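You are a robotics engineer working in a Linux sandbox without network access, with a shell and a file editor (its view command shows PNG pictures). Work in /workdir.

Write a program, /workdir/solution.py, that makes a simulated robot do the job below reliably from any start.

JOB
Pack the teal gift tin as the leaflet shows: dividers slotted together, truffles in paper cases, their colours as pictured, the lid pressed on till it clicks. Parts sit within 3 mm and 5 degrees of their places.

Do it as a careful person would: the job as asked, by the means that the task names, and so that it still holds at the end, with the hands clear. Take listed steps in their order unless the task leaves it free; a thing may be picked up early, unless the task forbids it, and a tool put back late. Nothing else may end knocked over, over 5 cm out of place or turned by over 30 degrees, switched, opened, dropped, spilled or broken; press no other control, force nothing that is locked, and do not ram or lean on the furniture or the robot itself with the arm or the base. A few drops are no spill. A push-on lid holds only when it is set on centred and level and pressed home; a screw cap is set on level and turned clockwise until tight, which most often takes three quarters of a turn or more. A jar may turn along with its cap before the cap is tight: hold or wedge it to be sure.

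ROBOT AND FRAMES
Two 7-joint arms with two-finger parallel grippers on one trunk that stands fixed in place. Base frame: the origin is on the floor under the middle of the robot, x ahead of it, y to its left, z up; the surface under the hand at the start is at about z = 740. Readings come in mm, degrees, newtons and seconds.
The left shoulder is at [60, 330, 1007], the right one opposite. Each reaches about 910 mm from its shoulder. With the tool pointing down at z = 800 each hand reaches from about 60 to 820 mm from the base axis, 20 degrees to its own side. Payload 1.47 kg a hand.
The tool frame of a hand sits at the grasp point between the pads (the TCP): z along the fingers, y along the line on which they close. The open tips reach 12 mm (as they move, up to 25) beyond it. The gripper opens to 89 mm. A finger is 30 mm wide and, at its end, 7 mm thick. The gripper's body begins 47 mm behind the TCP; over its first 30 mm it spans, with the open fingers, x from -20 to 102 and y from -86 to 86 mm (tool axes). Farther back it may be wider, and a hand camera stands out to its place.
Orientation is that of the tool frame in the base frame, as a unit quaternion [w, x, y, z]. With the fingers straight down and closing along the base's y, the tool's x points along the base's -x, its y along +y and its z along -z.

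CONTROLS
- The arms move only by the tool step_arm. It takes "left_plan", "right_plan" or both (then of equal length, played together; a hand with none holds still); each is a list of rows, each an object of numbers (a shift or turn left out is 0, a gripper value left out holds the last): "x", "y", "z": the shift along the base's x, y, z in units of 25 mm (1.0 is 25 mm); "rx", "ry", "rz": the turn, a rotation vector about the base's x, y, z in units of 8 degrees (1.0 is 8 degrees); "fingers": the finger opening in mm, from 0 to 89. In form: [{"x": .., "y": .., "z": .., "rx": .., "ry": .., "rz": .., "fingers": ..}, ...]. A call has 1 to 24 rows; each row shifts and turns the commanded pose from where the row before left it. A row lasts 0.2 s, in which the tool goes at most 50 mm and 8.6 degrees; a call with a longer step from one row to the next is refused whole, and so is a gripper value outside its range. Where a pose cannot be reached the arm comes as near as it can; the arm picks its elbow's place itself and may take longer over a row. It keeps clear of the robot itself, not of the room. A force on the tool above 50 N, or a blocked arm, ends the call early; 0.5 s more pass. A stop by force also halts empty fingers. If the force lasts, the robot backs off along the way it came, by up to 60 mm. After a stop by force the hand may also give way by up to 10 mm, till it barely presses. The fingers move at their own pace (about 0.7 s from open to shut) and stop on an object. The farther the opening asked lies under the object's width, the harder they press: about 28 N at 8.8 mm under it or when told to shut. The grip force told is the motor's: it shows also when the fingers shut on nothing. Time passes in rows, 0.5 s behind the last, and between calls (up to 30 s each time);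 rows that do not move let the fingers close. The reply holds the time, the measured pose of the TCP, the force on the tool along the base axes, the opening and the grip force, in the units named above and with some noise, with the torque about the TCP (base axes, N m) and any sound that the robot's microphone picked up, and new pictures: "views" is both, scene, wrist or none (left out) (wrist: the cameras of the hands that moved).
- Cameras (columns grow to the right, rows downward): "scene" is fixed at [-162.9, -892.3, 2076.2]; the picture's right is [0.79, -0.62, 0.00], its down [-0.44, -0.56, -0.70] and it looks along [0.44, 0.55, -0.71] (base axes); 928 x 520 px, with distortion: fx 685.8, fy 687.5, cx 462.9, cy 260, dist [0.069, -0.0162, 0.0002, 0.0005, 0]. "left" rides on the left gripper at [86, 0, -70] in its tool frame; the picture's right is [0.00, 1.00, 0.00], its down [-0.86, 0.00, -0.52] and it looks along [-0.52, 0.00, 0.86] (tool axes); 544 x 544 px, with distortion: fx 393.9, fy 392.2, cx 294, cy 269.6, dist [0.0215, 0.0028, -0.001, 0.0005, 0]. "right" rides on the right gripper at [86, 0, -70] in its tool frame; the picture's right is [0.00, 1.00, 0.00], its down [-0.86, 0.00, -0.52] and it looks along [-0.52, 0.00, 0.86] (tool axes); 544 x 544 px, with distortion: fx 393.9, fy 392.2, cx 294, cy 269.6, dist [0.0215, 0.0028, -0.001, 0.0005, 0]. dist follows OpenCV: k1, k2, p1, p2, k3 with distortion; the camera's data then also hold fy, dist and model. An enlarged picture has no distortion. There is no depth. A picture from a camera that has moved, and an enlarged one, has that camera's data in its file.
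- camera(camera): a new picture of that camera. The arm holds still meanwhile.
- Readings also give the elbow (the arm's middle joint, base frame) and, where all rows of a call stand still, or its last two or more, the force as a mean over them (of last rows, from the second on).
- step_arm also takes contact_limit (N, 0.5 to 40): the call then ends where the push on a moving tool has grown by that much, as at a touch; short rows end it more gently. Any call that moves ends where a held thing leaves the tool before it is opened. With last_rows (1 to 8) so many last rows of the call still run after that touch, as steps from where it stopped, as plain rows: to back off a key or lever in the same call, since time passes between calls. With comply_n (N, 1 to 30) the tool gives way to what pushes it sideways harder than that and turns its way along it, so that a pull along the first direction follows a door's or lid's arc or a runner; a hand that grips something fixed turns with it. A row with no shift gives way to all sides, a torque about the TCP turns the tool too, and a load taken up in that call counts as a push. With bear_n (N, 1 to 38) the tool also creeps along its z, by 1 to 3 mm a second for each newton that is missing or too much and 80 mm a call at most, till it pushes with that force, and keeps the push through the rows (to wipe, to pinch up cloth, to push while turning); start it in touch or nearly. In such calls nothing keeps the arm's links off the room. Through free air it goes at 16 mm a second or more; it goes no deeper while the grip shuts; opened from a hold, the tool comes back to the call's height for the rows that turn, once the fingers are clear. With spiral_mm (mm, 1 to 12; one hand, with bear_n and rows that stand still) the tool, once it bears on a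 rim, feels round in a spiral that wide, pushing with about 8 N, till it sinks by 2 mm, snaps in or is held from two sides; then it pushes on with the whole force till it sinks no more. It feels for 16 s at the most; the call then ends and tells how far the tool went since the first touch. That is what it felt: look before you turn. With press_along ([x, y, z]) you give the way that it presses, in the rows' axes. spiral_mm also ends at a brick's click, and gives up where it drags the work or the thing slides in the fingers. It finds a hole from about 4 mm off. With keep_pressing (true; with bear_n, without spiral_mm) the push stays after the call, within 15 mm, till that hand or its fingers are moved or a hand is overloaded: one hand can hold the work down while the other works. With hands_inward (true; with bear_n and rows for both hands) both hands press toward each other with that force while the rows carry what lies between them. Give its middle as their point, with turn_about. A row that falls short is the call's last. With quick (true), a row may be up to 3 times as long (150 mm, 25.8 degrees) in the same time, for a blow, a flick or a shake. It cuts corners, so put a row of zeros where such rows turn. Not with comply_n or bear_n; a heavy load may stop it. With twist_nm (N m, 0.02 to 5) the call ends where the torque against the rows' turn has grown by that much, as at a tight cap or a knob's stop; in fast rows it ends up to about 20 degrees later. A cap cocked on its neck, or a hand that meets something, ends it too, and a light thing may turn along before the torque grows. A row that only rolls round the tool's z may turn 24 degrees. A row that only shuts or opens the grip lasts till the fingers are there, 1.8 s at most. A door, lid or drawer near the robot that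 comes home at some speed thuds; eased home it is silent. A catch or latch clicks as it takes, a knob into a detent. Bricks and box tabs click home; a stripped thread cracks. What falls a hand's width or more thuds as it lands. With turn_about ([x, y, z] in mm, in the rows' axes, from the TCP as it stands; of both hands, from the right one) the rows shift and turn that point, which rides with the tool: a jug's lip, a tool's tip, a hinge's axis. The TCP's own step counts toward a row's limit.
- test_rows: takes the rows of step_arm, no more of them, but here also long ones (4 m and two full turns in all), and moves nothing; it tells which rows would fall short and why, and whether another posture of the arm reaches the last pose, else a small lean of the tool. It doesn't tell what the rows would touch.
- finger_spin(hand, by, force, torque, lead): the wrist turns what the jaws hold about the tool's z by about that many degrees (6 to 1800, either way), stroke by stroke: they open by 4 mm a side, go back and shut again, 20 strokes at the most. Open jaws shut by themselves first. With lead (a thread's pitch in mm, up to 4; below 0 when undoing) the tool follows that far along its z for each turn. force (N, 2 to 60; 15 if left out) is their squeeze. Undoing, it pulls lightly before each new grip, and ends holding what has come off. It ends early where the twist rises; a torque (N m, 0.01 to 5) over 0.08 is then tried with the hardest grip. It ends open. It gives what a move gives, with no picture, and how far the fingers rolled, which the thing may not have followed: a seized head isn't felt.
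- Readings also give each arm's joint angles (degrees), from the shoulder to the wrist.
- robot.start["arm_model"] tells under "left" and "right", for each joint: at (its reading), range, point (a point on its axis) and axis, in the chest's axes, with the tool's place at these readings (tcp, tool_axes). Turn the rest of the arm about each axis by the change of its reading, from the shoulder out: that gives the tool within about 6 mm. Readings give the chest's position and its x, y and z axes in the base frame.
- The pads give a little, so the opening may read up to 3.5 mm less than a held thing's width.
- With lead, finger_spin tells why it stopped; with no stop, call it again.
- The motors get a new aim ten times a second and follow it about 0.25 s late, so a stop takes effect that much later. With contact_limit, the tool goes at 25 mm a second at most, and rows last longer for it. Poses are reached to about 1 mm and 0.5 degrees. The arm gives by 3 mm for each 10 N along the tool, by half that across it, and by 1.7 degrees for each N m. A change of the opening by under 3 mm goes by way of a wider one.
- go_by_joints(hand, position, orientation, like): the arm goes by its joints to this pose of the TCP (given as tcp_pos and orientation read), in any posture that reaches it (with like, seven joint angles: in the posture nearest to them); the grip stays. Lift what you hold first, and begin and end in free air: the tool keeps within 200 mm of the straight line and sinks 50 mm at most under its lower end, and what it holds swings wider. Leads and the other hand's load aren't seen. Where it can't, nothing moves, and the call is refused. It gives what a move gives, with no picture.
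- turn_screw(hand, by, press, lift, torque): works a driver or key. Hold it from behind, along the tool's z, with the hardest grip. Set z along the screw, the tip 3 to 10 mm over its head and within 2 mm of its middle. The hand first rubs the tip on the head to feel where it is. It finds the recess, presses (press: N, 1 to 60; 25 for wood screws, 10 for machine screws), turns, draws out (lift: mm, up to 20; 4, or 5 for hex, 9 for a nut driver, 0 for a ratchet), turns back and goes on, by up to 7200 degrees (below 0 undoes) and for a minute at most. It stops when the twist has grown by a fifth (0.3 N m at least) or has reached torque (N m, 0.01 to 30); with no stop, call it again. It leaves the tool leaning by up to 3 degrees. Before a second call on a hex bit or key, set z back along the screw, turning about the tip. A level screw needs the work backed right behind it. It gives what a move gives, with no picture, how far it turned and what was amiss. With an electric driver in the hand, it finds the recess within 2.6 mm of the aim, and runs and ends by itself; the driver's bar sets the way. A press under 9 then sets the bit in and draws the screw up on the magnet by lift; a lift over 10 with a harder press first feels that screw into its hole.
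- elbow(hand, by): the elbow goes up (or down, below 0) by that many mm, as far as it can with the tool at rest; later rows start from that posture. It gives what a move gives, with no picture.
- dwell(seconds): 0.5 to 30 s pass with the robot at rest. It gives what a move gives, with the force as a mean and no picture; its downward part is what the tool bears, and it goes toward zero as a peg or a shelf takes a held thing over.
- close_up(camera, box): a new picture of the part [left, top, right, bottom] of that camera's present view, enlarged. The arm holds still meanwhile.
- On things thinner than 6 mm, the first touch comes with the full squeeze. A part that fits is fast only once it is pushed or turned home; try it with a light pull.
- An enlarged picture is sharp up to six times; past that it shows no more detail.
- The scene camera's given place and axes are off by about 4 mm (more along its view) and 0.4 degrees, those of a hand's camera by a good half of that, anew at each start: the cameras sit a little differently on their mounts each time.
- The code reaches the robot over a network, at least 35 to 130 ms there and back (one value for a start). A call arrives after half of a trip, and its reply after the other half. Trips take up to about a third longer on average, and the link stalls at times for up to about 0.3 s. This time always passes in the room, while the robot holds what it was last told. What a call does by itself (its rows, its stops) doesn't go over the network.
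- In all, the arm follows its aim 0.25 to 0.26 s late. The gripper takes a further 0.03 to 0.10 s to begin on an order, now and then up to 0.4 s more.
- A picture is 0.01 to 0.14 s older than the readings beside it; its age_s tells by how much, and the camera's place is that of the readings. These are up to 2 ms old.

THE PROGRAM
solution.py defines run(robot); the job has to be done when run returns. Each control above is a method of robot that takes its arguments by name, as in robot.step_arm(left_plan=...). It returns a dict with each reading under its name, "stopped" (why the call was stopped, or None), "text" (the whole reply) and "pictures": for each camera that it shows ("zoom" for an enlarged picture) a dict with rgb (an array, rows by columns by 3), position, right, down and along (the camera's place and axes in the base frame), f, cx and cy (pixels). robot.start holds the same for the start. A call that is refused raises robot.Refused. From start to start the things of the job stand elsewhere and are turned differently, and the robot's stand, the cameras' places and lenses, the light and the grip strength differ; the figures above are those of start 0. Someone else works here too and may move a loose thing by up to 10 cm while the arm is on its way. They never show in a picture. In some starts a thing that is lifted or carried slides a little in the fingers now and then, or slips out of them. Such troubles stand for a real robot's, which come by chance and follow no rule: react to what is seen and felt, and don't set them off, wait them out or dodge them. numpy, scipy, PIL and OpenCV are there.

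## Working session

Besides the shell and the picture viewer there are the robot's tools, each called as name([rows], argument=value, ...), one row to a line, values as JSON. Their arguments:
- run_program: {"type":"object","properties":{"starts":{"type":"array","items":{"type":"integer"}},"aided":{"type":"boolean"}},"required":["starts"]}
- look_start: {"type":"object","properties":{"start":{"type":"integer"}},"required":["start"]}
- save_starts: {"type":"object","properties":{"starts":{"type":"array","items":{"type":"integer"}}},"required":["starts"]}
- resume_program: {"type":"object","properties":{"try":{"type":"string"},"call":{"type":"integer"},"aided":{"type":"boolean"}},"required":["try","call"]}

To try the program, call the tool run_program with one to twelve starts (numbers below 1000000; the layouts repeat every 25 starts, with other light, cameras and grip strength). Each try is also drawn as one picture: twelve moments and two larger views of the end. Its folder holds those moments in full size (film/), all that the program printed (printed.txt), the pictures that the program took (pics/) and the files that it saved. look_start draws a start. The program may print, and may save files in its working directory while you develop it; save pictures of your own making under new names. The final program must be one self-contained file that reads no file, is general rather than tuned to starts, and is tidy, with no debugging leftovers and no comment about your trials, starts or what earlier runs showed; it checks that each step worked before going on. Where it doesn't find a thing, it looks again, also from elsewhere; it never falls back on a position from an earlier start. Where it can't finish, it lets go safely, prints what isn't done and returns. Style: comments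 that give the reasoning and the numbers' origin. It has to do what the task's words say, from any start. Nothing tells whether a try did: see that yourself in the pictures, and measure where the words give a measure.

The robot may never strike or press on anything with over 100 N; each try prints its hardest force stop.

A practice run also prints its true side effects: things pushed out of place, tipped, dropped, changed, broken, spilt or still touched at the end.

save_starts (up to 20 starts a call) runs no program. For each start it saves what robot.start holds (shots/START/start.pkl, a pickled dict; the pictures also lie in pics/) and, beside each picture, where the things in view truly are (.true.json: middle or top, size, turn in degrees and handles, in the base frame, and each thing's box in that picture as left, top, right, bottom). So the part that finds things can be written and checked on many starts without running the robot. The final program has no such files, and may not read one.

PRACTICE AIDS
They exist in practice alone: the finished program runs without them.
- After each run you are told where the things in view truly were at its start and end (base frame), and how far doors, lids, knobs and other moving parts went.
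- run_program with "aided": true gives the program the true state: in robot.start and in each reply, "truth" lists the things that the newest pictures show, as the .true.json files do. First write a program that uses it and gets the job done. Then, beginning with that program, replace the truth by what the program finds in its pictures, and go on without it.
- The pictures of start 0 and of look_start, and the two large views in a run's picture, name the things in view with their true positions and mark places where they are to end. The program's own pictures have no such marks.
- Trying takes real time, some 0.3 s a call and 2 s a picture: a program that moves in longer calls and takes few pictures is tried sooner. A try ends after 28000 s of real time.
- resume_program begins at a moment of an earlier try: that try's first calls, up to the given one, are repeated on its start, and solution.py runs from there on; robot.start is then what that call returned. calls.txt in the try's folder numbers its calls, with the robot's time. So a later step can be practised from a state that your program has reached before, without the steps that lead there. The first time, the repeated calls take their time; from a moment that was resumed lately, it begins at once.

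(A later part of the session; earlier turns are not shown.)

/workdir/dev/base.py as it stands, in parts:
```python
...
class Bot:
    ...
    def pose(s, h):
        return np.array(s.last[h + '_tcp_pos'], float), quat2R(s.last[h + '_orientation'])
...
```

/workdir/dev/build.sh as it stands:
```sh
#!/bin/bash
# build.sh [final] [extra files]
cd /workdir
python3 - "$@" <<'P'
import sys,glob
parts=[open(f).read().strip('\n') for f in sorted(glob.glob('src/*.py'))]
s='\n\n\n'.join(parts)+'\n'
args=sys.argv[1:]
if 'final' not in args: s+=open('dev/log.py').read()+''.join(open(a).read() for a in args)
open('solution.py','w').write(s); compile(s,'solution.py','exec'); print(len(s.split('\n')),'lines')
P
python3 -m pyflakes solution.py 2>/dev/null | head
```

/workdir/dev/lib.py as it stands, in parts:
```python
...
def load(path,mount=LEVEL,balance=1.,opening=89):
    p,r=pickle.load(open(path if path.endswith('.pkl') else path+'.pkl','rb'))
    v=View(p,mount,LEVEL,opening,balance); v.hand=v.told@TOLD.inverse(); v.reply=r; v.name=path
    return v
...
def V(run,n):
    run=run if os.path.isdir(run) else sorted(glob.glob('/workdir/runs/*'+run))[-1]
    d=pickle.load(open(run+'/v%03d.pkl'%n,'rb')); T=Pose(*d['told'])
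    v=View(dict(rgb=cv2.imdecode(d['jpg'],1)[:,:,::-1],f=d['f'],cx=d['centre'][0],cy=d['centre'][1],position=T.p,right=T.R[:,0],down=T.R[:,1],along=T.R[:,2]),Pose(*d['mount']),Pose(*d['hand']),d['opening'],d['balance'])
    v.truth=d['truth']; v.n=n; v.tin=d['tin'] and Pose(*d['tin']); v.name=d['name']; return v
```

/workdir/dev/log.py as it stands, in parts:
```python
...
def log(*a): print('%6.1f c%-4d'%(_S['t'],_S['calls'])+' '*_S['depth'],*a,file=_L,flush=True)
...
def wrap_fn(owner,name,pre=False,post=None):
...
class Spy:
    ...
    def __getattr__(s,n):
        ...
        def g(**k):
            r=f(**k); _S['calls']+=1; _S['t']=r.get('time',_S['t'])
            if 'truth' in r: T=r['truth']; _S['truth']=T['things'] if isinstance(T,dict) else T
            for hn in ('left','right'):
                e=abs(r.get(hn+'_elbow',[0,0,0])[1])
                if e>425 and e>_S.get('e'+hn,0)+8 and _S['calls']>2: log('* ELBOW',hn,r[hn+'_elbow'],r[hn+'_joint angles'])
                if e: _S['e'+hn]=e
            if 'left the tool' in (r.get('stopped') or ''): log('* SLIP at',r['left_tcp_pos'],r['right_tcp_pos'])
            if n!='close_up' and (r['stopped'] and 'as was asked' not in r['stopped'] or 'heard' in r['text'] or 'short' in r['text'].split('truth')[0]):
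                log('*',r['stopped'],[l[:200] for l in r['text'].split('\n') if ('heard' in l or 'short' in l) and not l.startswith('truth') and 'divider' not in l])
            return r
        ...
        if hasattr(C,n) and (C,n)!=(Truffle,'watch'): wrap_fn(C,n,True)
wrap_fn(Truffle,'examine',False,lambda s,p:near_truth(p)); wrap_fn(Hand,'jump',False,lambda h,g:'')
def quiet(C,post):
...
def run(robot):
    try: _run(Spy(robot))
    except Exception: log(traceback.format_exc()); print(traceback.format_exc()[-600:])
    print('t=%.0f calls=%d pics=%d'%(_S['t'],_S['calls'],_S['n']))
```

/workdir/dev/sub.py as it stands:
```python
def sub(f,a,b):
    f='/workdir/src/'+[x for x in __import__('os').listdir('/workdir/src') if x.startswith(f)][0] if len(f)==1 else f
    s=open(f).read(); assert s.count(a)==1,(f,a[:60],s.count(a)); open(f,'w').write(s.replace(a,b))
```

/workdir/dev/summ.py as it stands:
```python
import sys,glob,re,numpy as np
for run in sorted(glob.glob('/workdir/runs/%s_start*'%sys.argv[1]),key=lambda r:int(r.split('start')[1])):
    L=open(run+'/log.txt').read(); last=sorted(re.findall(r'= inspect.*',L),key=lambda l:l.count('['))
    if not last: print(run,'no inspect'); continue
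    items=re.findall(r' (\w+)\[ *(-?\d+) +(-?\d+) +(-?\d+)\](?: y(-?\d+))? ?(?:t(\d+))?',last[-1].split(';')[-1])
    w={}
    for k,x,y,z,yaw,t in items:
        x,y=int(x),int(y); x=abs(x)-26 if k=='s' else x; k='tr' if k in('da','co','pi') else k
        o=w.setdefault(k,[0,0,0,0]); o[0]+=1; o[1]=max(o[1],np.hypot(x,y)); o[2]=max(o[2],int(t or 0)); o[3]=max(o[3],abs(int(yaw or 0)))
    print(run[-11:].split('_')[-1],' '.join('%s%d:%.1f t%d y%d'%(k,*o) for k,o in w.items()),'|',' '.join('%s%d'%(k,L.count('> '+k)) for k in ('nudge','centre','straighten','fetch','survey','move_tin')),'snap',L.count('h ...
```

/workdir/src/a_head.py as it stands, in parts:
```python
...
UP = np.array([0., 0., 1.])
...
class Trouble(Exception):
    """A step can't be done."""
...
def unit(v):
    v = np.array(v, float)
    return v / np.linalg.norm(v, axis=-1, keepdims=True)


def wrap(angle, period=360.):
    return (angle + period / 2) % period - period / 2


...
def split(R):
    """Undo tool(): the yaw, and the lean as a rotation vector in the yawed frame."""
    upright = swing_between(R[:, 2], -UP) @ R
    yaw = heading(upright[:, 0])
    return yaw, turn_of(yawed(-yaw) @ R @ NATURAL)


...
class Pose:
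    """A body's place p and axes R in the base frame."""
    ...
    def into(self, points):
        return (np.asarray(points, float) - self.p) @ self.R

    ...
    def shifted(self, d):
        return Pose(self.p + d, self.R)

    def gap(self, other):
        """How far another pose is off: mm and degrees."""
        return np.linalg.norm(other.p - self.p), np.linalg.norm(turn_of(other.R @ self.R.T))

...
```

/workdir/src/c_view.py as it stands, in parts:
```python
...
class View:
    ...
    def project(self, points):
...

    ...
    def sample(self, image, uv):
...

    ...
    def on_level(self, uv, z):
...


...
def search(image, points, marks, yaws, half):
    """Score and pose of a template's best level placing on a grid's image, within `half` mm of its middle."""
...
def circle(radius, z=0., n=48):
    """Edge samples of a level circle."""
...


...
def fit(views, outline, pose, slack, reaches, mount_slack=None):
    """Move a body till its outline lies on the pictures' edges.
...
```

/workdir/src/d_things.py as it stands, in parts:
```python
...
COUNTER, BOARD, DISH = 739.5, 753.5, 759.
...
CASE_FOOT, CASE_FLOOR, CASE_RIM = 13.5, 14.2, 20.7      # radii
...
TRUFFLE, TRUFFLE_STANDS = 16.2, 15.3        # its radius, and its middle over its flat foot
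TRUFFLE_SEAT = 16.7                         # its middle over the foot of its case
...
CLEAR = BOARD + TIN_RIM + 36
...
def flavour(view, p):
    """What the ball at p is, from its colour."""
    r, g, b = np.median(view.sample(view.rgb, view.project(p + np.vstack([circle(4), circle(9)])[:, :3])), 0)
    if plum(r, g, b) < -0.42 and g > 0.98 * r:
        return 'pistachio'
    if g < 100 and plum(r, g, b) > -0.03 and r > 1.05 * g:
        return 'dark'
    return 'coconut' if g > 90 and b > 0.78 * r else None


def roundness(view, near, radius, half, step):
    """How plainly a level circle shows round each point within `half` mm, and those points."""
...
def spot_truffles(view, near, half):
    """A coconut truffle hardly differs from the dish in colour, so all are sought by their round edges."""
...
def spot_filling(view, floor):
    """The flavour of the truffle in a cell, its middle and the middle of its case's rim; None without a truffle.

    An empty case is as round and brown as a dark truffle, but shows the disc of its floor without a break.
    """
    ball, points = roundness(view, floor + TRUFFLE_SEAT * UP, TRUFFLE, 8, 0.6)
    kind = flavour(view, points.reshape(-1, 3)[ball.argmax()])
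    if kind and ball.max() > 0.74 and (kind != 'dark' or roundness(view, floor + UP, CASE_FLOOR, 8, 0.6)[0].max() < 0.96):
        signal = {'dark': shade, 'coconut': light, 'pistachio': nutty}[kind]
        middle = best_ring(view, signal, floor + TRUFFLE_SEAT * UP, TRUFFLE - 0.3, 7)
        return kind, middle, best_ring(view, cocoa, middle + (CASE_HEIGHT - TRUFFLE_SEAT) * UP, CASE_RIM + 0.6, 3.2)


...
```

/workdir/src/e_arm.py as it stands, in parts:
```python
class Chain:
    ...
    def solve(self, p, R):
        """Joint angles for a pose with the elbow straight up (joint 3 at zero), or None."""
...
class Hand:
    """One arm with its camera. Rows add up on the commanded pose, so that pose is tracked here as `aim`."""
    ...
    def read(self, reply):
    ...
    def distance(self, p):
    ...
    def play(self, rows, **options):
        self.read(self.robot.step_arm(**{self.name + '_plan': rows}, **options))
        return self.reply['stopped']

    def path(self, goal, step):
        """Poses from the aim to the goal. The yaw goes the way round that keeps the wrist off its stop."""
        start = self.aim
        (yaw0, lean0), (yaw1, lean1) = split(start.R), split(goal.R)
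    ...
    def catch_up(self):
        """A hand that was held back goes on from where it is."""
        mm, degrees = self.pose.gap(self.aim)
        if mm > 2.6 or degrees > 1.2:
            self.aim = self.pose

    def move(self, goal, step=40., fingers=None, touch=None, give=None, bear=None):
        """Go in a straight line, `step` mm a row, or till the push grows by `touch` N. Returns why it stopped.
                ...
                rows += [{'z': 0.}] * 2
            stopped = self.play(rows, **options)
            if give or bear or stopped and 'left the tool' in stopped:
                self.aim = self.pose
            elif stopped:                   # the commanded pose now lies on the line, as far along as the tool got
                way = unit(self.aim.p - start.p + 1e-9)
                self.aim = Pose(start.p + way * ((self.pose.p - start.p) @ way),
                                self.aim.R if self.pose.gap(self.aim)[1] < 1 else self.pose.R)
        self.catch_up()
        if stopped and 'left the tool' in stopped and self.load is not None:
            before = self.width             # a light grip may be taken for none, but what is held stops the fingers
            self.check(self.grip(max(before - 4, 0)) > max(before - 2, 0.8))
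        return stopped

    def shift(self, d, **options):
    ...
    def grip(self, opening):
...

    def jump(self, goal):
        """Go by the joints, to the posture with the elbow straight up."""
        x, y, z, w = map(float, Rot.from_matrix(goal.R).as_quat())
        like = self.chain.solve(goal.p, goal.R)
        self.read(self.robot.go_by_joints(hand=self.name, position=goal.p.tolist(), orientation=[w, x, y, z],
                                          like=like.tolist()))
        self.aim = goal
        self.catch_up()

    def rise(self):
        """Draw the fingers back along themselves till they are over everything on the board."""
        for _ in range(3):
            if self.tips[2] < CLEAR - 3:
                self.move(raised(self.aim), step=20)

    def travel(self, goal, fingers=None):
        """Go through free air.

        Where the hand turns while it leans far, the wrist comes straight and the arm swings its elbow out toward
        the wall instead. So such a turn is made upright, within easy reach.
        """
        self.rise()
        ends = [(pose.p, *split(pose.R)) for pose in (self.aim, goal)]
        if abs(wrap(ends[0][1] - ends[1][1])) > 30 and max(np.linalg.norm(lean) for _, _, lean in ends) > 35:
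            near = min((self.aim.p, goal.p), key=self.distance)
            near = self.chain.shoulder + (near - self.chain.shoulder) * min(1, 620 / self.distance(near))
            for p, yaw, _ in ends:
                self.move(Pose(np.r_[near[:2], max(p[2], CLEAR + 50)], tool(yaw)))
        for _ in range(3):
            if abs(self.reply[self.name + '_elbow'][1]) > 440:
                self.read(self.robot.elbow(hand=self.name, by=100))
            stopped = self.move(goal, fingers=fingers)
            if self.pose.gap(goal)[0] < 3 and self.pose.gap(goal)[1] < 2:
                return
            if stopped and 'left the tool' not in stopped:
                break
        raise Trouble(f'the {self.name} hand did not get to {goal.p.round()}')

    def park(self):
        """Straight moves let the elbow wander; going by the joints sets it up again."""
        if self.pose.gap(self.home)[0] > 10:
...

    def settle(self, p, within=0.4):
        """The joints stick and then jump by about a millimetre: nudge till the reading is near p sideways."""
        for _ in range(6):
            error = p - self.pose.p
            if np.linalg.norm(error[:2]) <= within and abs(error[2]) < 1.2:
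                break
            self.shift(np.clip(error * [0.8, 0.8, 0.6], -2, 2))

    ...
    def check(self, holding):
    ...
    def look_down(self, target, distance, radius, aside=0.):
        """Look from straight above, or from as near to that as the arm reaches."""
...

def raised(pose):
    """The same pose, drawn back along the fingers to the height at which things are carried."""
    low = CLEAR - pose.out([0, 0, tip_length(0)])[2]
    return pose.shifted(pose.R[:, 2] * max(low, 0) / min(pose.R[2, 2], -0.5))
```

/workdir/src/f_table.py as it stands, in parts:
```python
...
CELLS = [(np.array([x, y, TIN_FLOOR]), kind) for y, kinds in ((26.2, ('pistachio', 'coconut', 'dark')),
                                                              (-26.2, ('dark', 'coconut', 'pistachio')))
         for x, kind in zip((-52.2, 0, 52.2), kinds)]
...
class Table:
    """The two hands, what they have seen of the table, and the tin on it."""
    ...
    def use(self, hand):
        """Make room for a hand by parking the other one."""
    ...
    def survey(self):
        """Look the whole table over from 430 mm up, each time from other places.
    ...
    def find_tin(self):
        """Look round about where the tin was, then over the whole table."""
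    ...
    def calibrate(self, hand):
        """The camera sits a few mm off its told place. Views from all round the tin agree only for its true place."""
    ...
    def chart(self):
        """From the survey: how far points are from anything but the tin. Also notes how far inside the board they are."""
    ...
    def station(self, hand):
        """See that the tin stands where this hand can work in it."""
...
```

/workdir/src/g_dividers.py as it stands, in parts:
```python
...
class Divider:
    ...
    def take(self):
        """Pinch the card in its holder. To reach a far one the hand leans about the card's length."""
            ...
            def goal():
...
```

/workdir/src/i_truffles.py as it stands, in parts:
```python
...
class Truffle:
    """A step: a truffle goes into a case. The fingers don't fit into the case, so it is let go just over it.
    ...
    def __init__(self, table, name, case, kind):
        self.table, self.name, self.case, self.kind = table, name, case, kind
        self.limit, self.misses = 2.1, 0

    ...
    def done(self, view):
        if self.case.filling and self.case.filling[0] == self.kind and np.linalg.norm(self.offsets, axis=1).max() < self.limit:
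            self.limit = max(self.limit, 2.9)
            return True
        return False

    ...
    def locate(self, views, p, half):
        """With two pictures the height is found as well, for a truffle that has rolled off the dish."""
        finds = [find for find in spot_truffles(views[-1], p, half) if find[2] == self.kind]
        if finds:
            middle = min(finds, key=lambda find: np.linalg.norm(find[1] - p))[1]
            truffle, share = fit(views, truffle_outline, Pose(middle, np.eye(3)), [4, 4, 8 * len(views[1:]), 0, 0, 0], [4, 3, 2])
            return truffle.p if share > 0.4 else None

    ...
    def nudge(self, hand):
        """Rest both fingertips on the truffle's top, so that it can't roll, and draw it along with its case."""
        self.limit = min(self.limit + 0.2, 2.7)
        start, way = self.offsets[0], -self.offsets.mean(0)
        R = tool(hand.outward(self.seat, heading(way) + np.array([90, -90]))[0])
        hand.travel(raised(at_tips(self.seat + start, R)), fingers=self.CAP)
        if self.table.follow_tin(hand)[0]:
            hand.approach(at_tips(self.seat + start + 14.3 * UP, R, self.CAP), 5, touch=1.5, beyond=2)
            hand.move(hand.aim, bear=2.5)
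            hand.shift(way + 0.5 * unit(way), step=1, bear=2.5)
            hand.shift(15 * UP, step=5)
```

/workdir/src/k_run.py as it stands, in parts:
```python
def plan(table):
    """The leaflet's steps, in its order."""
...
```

View /workdir/v/a.png

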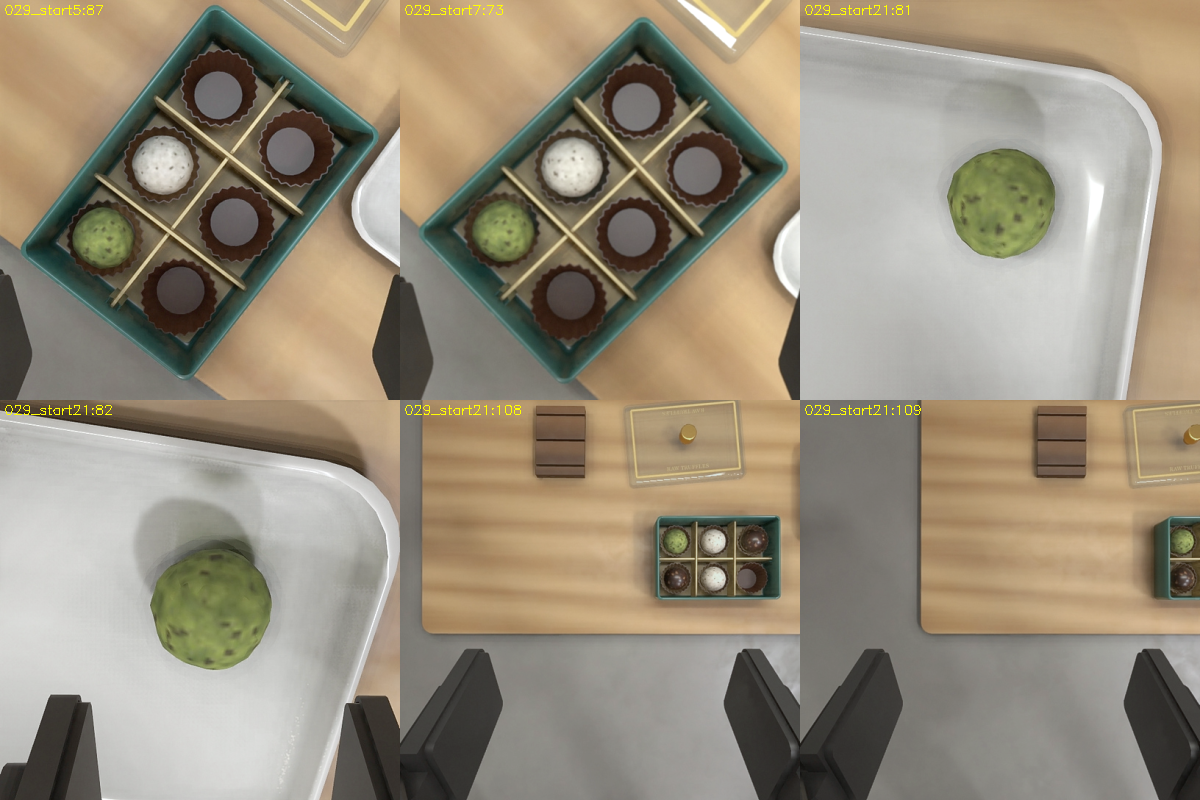

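```bash
cd /workdir && cat > dev/t_x.py <<'P'
exec(open('/workdir/dev/lib.py').read())
import re
from multiprocessing import Pool
def cells(run):
    out=[]
    for m in re.finditer(r'= inspect  -> v(\d+)(.*)',open(run+'/log.txt').read()):
        if m[2].count(' pa[')<4 and 'done truffle' not in m[2] and not re.search(r' (da|co|pi)\[',m[2]): continue
        v=V(run,int(m[1]))
        if any('lid' in t['name'] and np.linalg.norm(np.array(t['centre'])[:2]-v.tin.p[:2])<30 for t in v.truth): continue
        for cell,_ in CELLS:
            floor=v.tin.out(cell)
            tr=[t for t in v.truth if 'truffle' in t['name'] and np.linalg.norm(np.array(t['centre'])[:2]-floor[:2])<15]
            ball,points=roundness(v,floor+TRUFFLE_SEAT*UP,TRUFFLE,8,.6); p=points.reshape(-1,3)[ball.argmax()]
            rgb=np.median(v.sample(v.rgb,v.project(p+np.vstack([circle(4),circle(9)])[:,:3])),0)
            out.append((run[5:],v.n,tr[0]['name'].split()[0] if tr else '-',flavour(v,p),ball.max(),roundness(v,floor+UP,CASE_FLOOR,8,.6)[0].max(),rgb[1]))
    return out
R=sum(Pool(8).map(cells,sorted(glob.glob('runs/02[79]_start*'))),[])
pickle.dump(R,open('/tmp/R.pkl','wb'))
from collections import defaultdict
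D=defaultdict(list)
for r in R: D[r[2],r[3]].append(r[4:])
for k,v in D.items(): print(k,len(v),'ball',np.percentile(np.array(v)[:,0],[0,2,50,98,100]),'disc',np.percentile(np.array(v)[:,1],[0,2,50,98,100]),'g',np.percentile(np.array(v)[:,2],[0,2,50,98,100]).round())
P
python3 dev/t_x.py; nproc; grep -h "inspect" runs/029_start5/log.txt | tail -4 | cut -c1-400
```

```text
('-', 'dark') 552 ball [0.75 0.79 0.86 0.94 0.96] disc [1. 1. 1. 1. 1.] g [39. 46. 75. 95. 99.]
('-', None) 89 ball [0.38 0.39 0.48 0.94 0.96] disc [0.29 0.3  0.39 1.   1.  ] g [ 78.  81. 119. 157. 164.]
('pistachio', 'pistachio') 151 ball [0.83 0.88 1.   1.   1.  ] disc [0.63 0.7  0.81 0.9  0.91] g [ 97. 105. 124. 150. 162.]
('coconut', 'coconut') 149 ball [0.55 0.7  1.   1.   1.  ] disc [0.6  0.71 0.85 0.91 0.93] g [157. 163. 196. 233. 244.]
('dark', 'dark') 139 ball [0.44 0.51 0.91 0.97 0.98] disc [0.42 0.43 0.82 0.9  0.92] g [33. 35. 49. 80. 88.]
('dark', None) 7 ball [0.53 0.53 0.56 0.68 0.69] disc [0.45 0.45 0.52 0.58 0.58] g [63. 64. 74. 86. 86.]
('-', 'coconut') 11 ball [0.86 0.87 0.89 0.94 0.95] disc [1. 1. 1. 1. 1.] g [ 91.  92. 100. 104. 104.]
2
 923.3 c526  = inspect  -> v096 TRUE tin [576.0, 49.0, 776.0] y-2.0 (est-true [-0.4  0.1]); l[ 0  0 19] y0 t0 s[-26   0  20] y1 t0 s[26  0 19] y0 t0 pa[ 0  0 10] da[-1  1 18] pa[-1  0 10] pa[0 1 9] pi[ 0  0 18] pa[1 0 9] pa[0 1 9] co[ 0  0 17] pa[ 0  0 10] da[ 0  0 17]
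 971.2 c559  = inspect  -> v100 TRUE tin [576.0, 49.0, 776.0] y-2.0 (est-true [-0.3  0. ]); l[ 0  0 19] y0 t0 s[-26   0  20] y0 t0 s[26  0 19] y0 t0 pa[ 0  0 10] da[-1  1 18] pa[ 0  1 10] co[ 0  1 18] pa[0 1 9] pi[ 0  0 18] pa[1 0 9] pa[0 1 9] co[ 0  0 17] pa[ 0  0 10] da[ 0  0 17]
1010.1 c584  = inspect  -> v104 TRUE tin [576.0, 49.0, 776.0] y-2.0 (est-true [-0.3 -0.1]); l[ 0  0 19] y0 t0 s[-26   0  20] y0 t0 s[26  0 19] y0 t0 pa[ 0  0 10] da[-1  1 18] pa[ 0  1 10] co[ 0  1 18] pa[0 1 9] pi[ 0  0 18] pa[1 0 9] pi[ 0  0 17]t1 pa[0 1 9] co[ 0  0 17] pa[ 0  0 10] da[ 0  0 17]
1061.3 c606  = inspect  -> v107 TRUE tin [576.0, 49.0, 776.0] y-2.0 (est-true [-0.  -0.1]); l[ 0  0 19] y0 t0 s[-26   0  20] y0 t0 s[26  0 19] y0 t0 pa[ 0  0 10] da[-1  1 18] pa[ 0  0 10] co[ 0  1 18] pa[0 0 9] pi[ 0  0 18] pa[ 1 -1  9] pi[ 0  0 17] pa[0 1 9] co[ 0  0 17] pa[ 0  0 10] da[ 0  0 17]
```

```bash
cd /workdir && python3 - <<'P'
import pickle
R=pickle.load(open('/tmp/R.pkl','rb'))
last={}
for r in R: last[r[0]]=max(last.get(r[0],0),r[1])
print([(r[0],r[1],last[r[0]],r[2],round(float(r[4]),2)) for r in R if r[2]!='-' and r[4]<.8 and r[1]!=last[r[0]]])
exec(open('dev/sub.py').read())
sub('dev/summ.py',r"r' (\w+)\[ *(-?\d+) +(-?\d+) +(-?\d+)\](?: y(-?\d+))? ?(?:t(\d+))?'",r"r'(\w+)\[ *(-?\d+) +(-?\d+) +(-?\d+)\](?: y(-?\d+))?(?: ?t(\d+))?'")
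sub('d',"return 'coconut' if g > 90 and b > 0.78 * r else None","return 'coconut' if g > 120 and b > 0.78 * r else None")
sub('d',"    if kind and ball.max() > 0.74 and (kind != 'dark' or roundness(view, floor + UP, CASE_FLOOR, 8, 0.6)[0].max() < 0.96):","    if kind and ball.max() > 0.7 and roundness(view, floor + UP, CASE_FLOOR, 8, 0.6)[0].max() < 0.97:")
P
python3 dev/summ.py 029 | cut -c1-70
cat > dev/t_x.py <<'P'
exec(open('/workdir/dev/lib.py').read())
import re
out=[]
for run in sorted(glob.glob('runs/02[79]_start*')):
    L=open(run+'/log.txt').read(); n=0
    for f in sorted(glob.glob(run+'/v*.pkl')):
        d=pickle.load(open(f,'rb'))
        if abs(d['opening']-46)<1.5:
            n=int(f[-7:-4]); vs=[V(run,n-1),V(run,n)]
            tips=vs[1].hand.out([0,0,24]); t=min([t for t in vs[1].truth if 'truffle' in t['name']],key=lambda t:np.linalg.norm(t['centre']-tips)); c=np.array(t['centre']); kind=t['name'].split()[0]
            row=[]
            p0=min([f for f in spot_truffles(vs[1],c+[1,1,0],12)],key=lambda f:np.linalg.norm(f[1]-c))
            for reaches in ([4,3,2],[4,3,3],[4,4,4]):
                tr,sh=fit(vs,truffle_outline,Pose(p0[1],np.eye(3)),[4,4,8,0,0,0],reaches); row+=[*(tr.p-c),sh]
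            out.append((kind,p0[0],row))
for kind in ('dark','coconut','pistachio'):
    A=np.array([r for k,_,r in out if k==kind]); print(kind,len(A),'mark min',min(m for k,m,_ in out if k==kind))
    for i in range(3): B=A[:,4*i:4*i+4]; print('  mean',B.mean(0),'sd',B.std(0),'max',abs(B[:,:3]).max(0),'min share %.2f'%B[:,3].min())
P
python3 dev/t_x.py
```

```text
[]
start0 l1:0.0 t0 y0 s2:1.0 t0 y0 pa6:1.0 t0 y0 tr6:1.0 t0 y0 | nudge1 
start5 l1:0.0 t0 y0 s2:0.0 t0 y0 pa6:1.4 t0 y0 tr6:1.4 t0 y0 | nudge0 
start6 l1:1.0 t0 y0 s2:1.0 t0 y0 pa6:1.4 t0 y0 tr6:2.2 t0 y0 | nudge0 
start7 l1:0.0 t0 y0 s2:0.0 t0 y0 pa6:1.4 t0 y0 tr6:1.4 t0 y0 | nudge1 
start9 l1:1.0 t0 y0 s2:1.4 t0 y0 pa6:1.0 t0 y0 tr6:1.0 t0 y0 | nudge0 
start15 l1:1.0 t0 y0 s2:1.0 t0 y0 pa6:2.2 t0 y0 tr6:2.8 t0 y0 | nudge2
start16 l1:1.4 t0 y0 s2:1.0 t2 y0 pa6:1.4 t0 y0 tr6:1.4 t0 y0 | nudge0
start17 l1:1.0 t0 y0 s2:1.0 t0 y0 pa6:1.4 t0 y0 tr6:1.4 t0 y0 | nudge0
start18 l1:0.0 t0 y0 s2:1.0 t1 y1 pa6:1.4 t0 y0 tr6:1.4 t0 y0 | nudge1
start19 l1:1.0 t0 y0 s2:1.0 t0 y0 pa6:2.2 t0 y0 tr6:2.2 t0 y0 | nudge0
start21 l1:0.0 t0 y0 s2:1.4 t0 y0 pa6:2.2 t0 y0 tr6:3.2 t0 y0 | nudge1
start22 l1:0.0 t0 y0 s2:0.0 t0 y0 pa6:2.2 t0 y0 tr6:1.4 t0 y0 | nudge1
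dark 30 mark min 0.9493639
  mean [ 0.16 -0.27 -1.08  0.87] sd [0.58 0.62 0.69 0.04] max [1.4  1.11 2.64] min share 0.80
  mean [ 0.16 -0.26 -1.1   0.93] sd [0.58 0.62 0.69 0.02] max [1.39 1.1  2.8 ] min share 0.89
  mean [ 0.15 -0.26 -1.11  0.96] sd [0.58 0.62 0.67 0.02] max [1.39 1.11 2.83] min share 0.90
coconut 30 mark min 0.7368731
  mean [ 0.43 -0.13  0.01  0.83] sd [0.52 0.63 0.48 0.04] max [1.24 1.17 1.04] min share 0.70
  mean [ 0.4  -0.16 -0.05  0.84] sd [0.52 0.64 0.47 0.04] max [1.21 1.27 0.96] min share 0.73
  mean [ 0.39 -0.17 -0.08  0.85] sd [0.51 0.64 0.46 0.03] max [1.19 1.26 0.88] min share 0.77
pistachio 34 mark min 0.9191614
  mean [ 0.52  0.04 -0.19  0.86] sd [0.5  0.56 0.27 0.05] max [1.23 1.14 0.71] min share 0.68
  mean [ 0.47  0.04 -0.24  0.97] sd [0.5  0.56 0.26 0.02] max [1.18 1.14 0.8 ] min share 0.91
  mean [ 0.44  0.04 -0.29  0.99] sd [0.5  0.56 0.26 0.01] max [1.13 1.15 0.88] min share 0.97
```

```bash
cd /workdir && cat > dev/t_x.py <<'P'
exec(open('/workdir/dev/lib.py').read())
import re
for run in ('029_start21','029_start15'):
    L=open('runs/'+run+'/log.txt').read()
    for m in list(re.finditer(r'= inspect  -> v(\d+)(.*)',L))[-9:-1]:
        v=V(run,int(m[1])); o=[]
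        for cell,_ in CELLS:
            f=spot_filling(v,v.tin.out(cell)); o.append('%5.1f,%5.1f/%3.1f'%(*(v.tin.into(f[1])-cell)[:2],np.linalg.norm((v.tin.into(f[2])-cell)[:2])) if f else '      -        ')
        print(run[-2:],v.n,' | '.join(o), re.findall(r' (?:da|co|pi)\[([^\]]*)\]',m[2]))
run='029_start21'
for n in (81,):
    vs=[V(run,n),V(run,n+1)]; p=np.array([715.6,-235.6,774.3]); T=Truffle(None,'',None,'pistachio')
    p=T.locate(vs[:1],p,35); print(p)
    p=vs[0].on_level(vs[0].project(p),BOARD+TRUFFLE_STANDS)[0]; print(p,spot_truffles(vs[1],p,12)); print(T.locate(vs,p,12))
    m=spot_truffles(vs[1],p,12)[0][1]
    for r in ([4,3,2],[7,4,3],[6,4,3,3]): a=fit(vs,truffle_outline,Pose(m,np.eye(3)),[4,4,8,0,0,0],r); print(a[0].p,a[1])
P
python3 dev/t_x.py
```

```text
21 62  -1.4, -0.2/1.0 |       -         |       -         |       -         |       -         |       -         ['-1 -1 18']
21 64  -0.6, -0.6/0.3 |       -         |       -         |       -         |       -         |       -         ['-1 -1 18']
21 68  -1.0, -0.6/0.6 |  -0.6, -0.6/0.3 |       -         |       -         |       -         |       -         ['-1 -1 17', '-1 -1 18']
21 72  -0.6, -0.6/0.3 |   0.2, -0.6/0.3 |   2.2, -0.2/1.8 |       -         |       -         |       -         ['-1 -1 17', '-1 -1 18', ' 2 -1 17']
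21 76  -1.4, -1.0/0.8 |  -0.2, -1.0/0.3 |   1.8, -0.6/1.4 |  -0.6,  0.2/0.6 |       -         |       -         [' 0  0 18', '-1 -1 17', '-1 -1 18', ' 2 -1 17']
21 80  -1.0, -0.6/0.6 |  -0.2, -0.6/0.6 |   2.2, -0.6/1.4 |  -0.2,  0.6/0.6 |  -0.6, -0.2/0.6 |       -         [' 0  0 18', '-1 -1 17', '-1 -1 17', ' 0 -1 18', ' 2 -1 17']
21 97  -1.4, -1.0/0.8 |  -1.0, -1.0/0.8 |   1.8, -0.6/1.0 |  -0.6,  0.6/1.0 |  -1.0, -0.2/1.0 |       -         [' 0  0 18', '-1 -1 17', '-1 -1 17', ' 0 -1 18', ' 2 -1 17']
21 113  -1.0, -1.4/1.0 |  -0.2, -1.4/0.6 |   1.8, -0.6/1.5 |  -0.2,  0.6/0.6 |  -0.6, -0.6/0.6 |  -0.6, -0.2/0.6 [' 0  0 18', '-1 -1 17', ' 0  0 18', '-1 -1 18', ' 0 -1 18', ' 3 -1 17']
15 66   0.6, -0.9/1.4 |       -         |       -         |       -         |       -         |       -         [' 2 -1 17']
15 70   1.5, -0.9/1.7 |   0.3,  0.8/0.6 |       -         |       -         |       -         |       -         [' 1  1 18', ' 2 -1 17']
15 74   0.9, -0.7/1.4 |   0.3,  0.8/0.3 |  -1.5,  0.0/0.6 |       -         |       -         |       -         [' 1  1 18', ' 2 -1 17', ' 0  0 18']
15 78   2.5, -1.4/3.1 |   1.7, -0.4/2.0 |   0.0, -0.6/1.5 |   1.0,  0.2/1.4 |       -         |       -         [' 0  2 17', ' 1  1 18', ' 2 -1 17', ' 0  0 18']
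15 82   1.5, -0.9/2.0 |   0.9,  0.6/0.8 |  -0.3,  0.1/0.6 |   0.3,  0.8/1.2 |   0.6, -2.1/2.7 |       -         [' 0  2 17', ' 1  1 18', ' 2 -1 17', ' 1 -2 17', ' 0  0 18']
15 84   2.0, -1.1/2.3 |   0.9,  0.6/0.8 |  -0.3,  0.1/0.6 |   0.3,  0.8/1.2 |  -1.1,  1.1/1.0 |       -         [' 0  2 17', ' 1  1 18', ' 2 -1 17', '-1  2 17', ' 0  0 18']
15 89   1.5, -0.9/1.7 |   0.5,  0.4/0.6 |  -0.4,  0.5/0.3 |   0.3,  0.8/1.2 |  -1.2,  1.4/1.4 |  -3.3,  2.3/3.7 [' 0  2 17', ' 1  1 18', ' 2 -1 17', '-3  2 18', '-1  2 17', ' 0  0 18']
15 91   1.8, -0.8/2.1 |   0.5,  0.4/0.8 |  -0.3,  0.1/0.6 |   0.3,  0.8/1.4 |  -1.2,  1.4/1.4 |   0.5,  0.4/0.6 [' 0  2 17', ' 1  1 18', ' 2 -1 17', ' 0  1 18', '-1  2 17', ' 0  0 18']
[ 714.93 -233.35  774.3 ]
[ 714.9  -233.36  768.8 ] [(np.float32(0.84672046), array([ 705.2 , -232.56,  768.8 ]), 'pistachio'), (np.float32(0.6492507), array([ 727.7 , -225.06,  768.8 ]), 'pistachio')]
None
[ 705.06 -233.89  759.74] 0.3125
[ 714.69 -232.9   773.3 ] 0.8958333333333334
[ 714.7  -232.91  773.31] 0.9166666666666666
```

```bash
cd /workdir && cat > /tmp/ed.py <<'P'
exec(open('dev/sub.py').read())
s=open('src/e_arm.py').read()
i=s.index('    def jump(self'); j=s.index('    def settle(self')
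s=s[:i]+'''    def jump(self, goal):
        """Go by the joints, to the posture with the elbow straight up. Where that is refused, nothing moves."""
        x, y, z, w = map(float, Rot.from_matrix(goal.R).as_quat())
        try:
            self.read(self.robot.go_by_joints(hand=self.name, position=goal.p.tolist(), orientation=[w, x, y, z],
                                              like=self.chain.solve(goal.p, goal.R).tolist()))
        except self.robot.Refused:
            return
        self.aim = goal
        self.catch_up()

    def rise(self):
        """Draw the fingers back along themselves till they are over everything on the board."""
        for _ in range(3):
            if self.tips[2] < CLEAR - 3:
                self.move(raised(self.aim), step=20)

    def strays(self, goal):
        """In straight moves the elbow swings out toward the wall: bit by bit over many of them, and at once near
        the shoulder or where the hand turns while it leans far."""
        (yaw0, lean0), (yaw1, lean1) = split(self.aim.R), split(goal.R)
        if abs(wrap(yaw1 - yaw0)) > 30 and max(np.linalg.norm(lean0), np.linalg.norm(lean1)) > 35:
            return True
        return self.load is None and (abs(self.joints[2]) > 25 or min(self.distance(self.aim.p), self.distance(goal.p)) < 330)

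    def travel(self, goal, fingers=None):
        """Go through free air; by the joints 50 mm higher up, as the hand may sink that much on the way."""
        self.rise()
        high = raised(goal, CLEAR + 50)
        nearer = high.shifted(40 * unit((self.chain.shoulder - high.p) * [1, 1, 0]))
        for via in (high, nearer) * self.strays(goal):
            if self.reaches(via):
                if self.tips[2] < CLEAR + 45:
                    self.move(raised(self.aim, CLEAR + 50))
                self.jump(via)
                break
        for _ in range(3):
            stopped = self.move(goal, fingers=fingers)
            if self.pose.gap(goal)[0] < 3 and self.pose.gap(goal)[1] < 2:
                return
            if stopped and 'left the tool' not in stopped:
                break
        raise Trouble(f'the {self.name} hand did not get to {goal.p.round()}')

    def park(self):
        if self.pose.gap(self.home)[0] > 10:
            self.travel(self.home)

'''+s[j:]
open('src/e_arm.py','w').write(s)
sub('e','''        """A hand that was held back goes on from where it is."""
        mm, degrees = self.pose.gap(self.aim)
        if mm > 2.6 or degrees > 1.2:
            self.aim = self.pose
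''','''        """After a move: a hand that was held back goes on from where it is, and a load may have been lost."""
        mm, degrees = self.pose.gap(self.aim)
        if mm > 2.6 or degrees > 1.2:
            self.aim = self.pose
        if 'left the tool' in (self.reply['stopped'] or '') and self.load is not None:
            before = self.width             # a light grip may be taken for none, but what is held stops the fingers
            self.check(self.grip(max(before - 4, 0)) > max(before - 2, 0.8))
''')
sub('e','''        self.catch_up()
        if stopped and 'left the tool' in stopped and self.load is not None:
            before = self.width             # a light grip may be taken for none, but what is held stops the fingers
            self.check(self.grip(max(before - 4, 0)) > max(before - 2, 0.8))
        return stopped''','''        self.catch_up()
        return stopped''')
sub('e','''def raised(pose):
    """The same pose, drawn back along the fingers to the height at which things are carried."""
    low = CLEAR -''','''def raised(pose, height=CLEAR):
    """The same pose, drawn back along the fingers to the height at which things are carried."""
    low = height -''')
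sub('e','''        self.read(self.robot.step_arm(**{self.name + '_plan': rows}, **options))
''','''        try:
            self.read(self.robot.step_arm(**{self.name + '_plan': rows}, **options))
        except self.robot.Refused as why:
            self.aim = self.pose
            raise Trouble(f'a move was refused: {why}') from why
''')
sub('e',"(high, nearer) * self.strays(goal):","(high, nearer) if self.strays(goal) else ():")
sub('i',"[4, 4, 8 * len(views[1:]), 0, 0, 0], [4, 3, 2])","[5, 5, 8 * len(views[1:]), 0, 0, 0], [7, 4, 3, 3])")
sub('i',"self.limit, self.misses = 2.1, 0","self.limit, self.misses = 1.75, 0")
sub('i',"self.limit = max(self.limit, 2.9)","self.limit = 2.7")
sub('i',"self.limit = min(self.limit + 0.2, 2.7)","self.limit = min(self.limit + 0.2, 2.4)")
sub('dev/log.py',"; wrap_fn(Hand,'jump',False,lambda h,g:'')","")
sub('dev/log.py',"            r=f(**k); _S['calls']+=1;","            try: r=f(**k)\n            except s.Refused as e: log('* REFUSED',n,str(e)[:200]); raise\n            _S['calls']+=1;")
P
python3 /tmp/ed.py && dev/build.sh; grep -h -E "left the tool|SLIP" runs/029_start9/log.txt | cut -c1-200;  grep -h "= inspect" runs/00[79]_start23/log.txt 2>/dev/null | head -2; ls runs/009_start23 | head -30
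```

```text
1828 lines
 927.9 c544   * SLIP at [330.6, 420.4, 981.2] [604.5, -223.2, 798.0]
 927.9 c544   * stopped in row 3 (right hand): the held thing left the tool; the commanded pose is now the measured one []
c_dn.pkl
c_dn.png
c_done.pkl
c_done.png
calls.txt
f0.pkl
f0.png
f1.pkl
f1.png
f2.pkl
f2.png
f3.pkl
f3.png
f4.pkl
f4.png
f5.pkl
f5.png
f6.pkl
f6.png
f7.pkl
f7.png
f8.pkl
f8.png
film
film.png
l0.pkl
l0.png
l1.pkl
l1.png
l2.pkl
```

```bash
cd /workdir && for f in $(grep -l "SLIP" runs/01[0-9]*/log.txt runs/022*/log.txt 2>/dev/null); do echo $f; grep -B4 -A1 "SLIP" $f | grep -v "^--" | cut -c1-150 | head -6; done 2>/dev/null | head -40; grep -h -i -B2 -A2 "left the tool" runs/00[79]_start23/printed.txt | cut -c1-250 | head -20
```

```text
runs/022_start1/log.txt
 976.8 c710  = spot_lid v101 (<792.1,-55.6,753.5 y-89.4 t0.0> 0.98) TRUE paper case [646.0, -72.0, 769.0] y43.0 t0
 976.8 c710  > take the lid right <792.1,-55.6,753.5 y-89.4 t0.0>
 984.6 c714   = approach right <786.1,-57.9,800.6 y20.6 t15.0> 16 -> -0.81 err [-0.3 -1. ]
 985.6 c715   = grip right 0 -> 21.90 28.1N
 987.5 c717   * SLIP at [328.5, 421.7, 979.4] [786.3, -58.9, 813.4]
 987.5 c717   * stopped in row 2 (right hand): the held thing left the tool; the commanded pose is now the measured one []
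runs/022_start3/log.txt
 832.9 c546   = approach right <604.8,-176.2,800.1 y16.3 t0.5> 16 -> 0.99 err [0.1 0.4]
 834.0 c547   = grip right 28.00 -> 30.90 8.7N
 836.2 c549  = take -> (right [-0.1  0.  27. ]) 
 836.2 c549  > put truffle 6 (pistachio) right [-0.1  0.  27. ]
 837.8 c550   * SLIP at [331.6, 421.5, 981.1] [480.3, -141.0, 857.9]
 837.8 c550   * stopped in row 4 (right hand): the held thing left the tool; the commanded pose is now the measured one []
lift t=51.5 [673.6 201.3 811.6] aim [673.  201.  811.5] w 1.4 24.3 F [-0.6 -0.1 -0.3] T [-0.06, 0.02, -0.01]  
lift t=52.6 [672.8 200.7 861.6] aim [673.  201.  861.5] w 1.4 23.6 F [-0.4  0.9 -0.7] T [-0.02, 0.0, 0.02]  
over t=54.6 [591.3  89.  852.4] aim [591.4  88.9 853.2] w 0.1 22.6 F [-0.7 -2.6 -0.2] T [0.17, -0.04, 0.02] stopped in row 7 (left hand): the held thing left the tool; the comman 
    TRUE gift tin [539.0, 11.0, 776.0] y-90.0 t0; long divider [539.0, 11.0, 773.0] y-90.0 t0; short divider [641.0, 202.0, 755.0] y-92.0 t90; short divider [539.0, 36.0, 773.0] y-179.0 t0
in t=61.3 [540.1  19.5 810.5] aim [540.2  18.6 811.9] w 0.1 22.5 F [ 0.6 -0.2 -0.5] T [-0.01, 0.02, 0.02] stopped in row 4 (left hand): the force on the tool changed by as much 
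```

```bash
cd /workdir && cat > dev/x_drop.py <<'P'

def _run(robot):
    table=Table(robot); steps=plan(table)
    rng=np.random.default_rng(int(abs(robot.start['left_tcp_pos'][0])*10))
    table.find_tin(); table.chart(); table.station(table.left); table.calibrate(table.left)
    class Done(Exception): pass
    def lift(h,release):
        u=rng.random(); 
        if u<.15: h.shift(10*UP,step=5); st='low'
        elif u<.5: h.shift(10*UP,step=5); z=rng.uniform(5,50); h.shift(z*UP,step=20); st='rise %.0f'%z
        else:
            h.shift(10*UP,step=5); h.rise(); f=rng.random()**2; d=(table.tin.p-h.aim.p)*[1,1,0]; n=max(1,int(f*np.linalg.norm(d)/40)); d=unit(d)*1.6
            rows=[dict(x=d[0],y=d[1]) for _ in range(n+1)]; rows[max(n-2,0)]['fingers']=7.; h.play(rows); h.aim=h.pose; st='travel %d'%n
        h.grip(7); log('DROP',st); raise Done
    Hand.lift=lift
    for d in steps[:3]:
        before=None
        try: d.take()
        except Done: pass
        except Trouble as t: log('trouble',t); continue
        table.survey(); T={}
        for v in table.views: pass
        h=table.use(table.left); v=h.look_down(np.array([680,table.tin.p[1]*.3+190,BOARD]),400,300)
        cards=[t for t in _S['truth'] if 'divider' in t['name']]
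        log('CARDS',v.n,'; '.join('%s %s y%d t%d'%(t['name'][0],t['centre'],t['yaw'],t['tilt']) for t in cards))
        for t in cards:
            if (t['tilt']>7 or abs(t['centre'][2]-771)>1.5) and not any(np.linalg.norm(np.array(t['centre'])-q)<3 for q in _S.setdefault('seen',[])):
                p=np.array(t['centre']); _S['seen'].append(p)
                a=h.look_down(p,250,120); b=h.look_down(p,250,120,aside=60); log('LOOK',a.n,b.n,t['name'][0],t['centre'],t['yaw'],t['tilt'])
P
dev/build.sh dev/x_drop.py
```

```text
1857 lines
```

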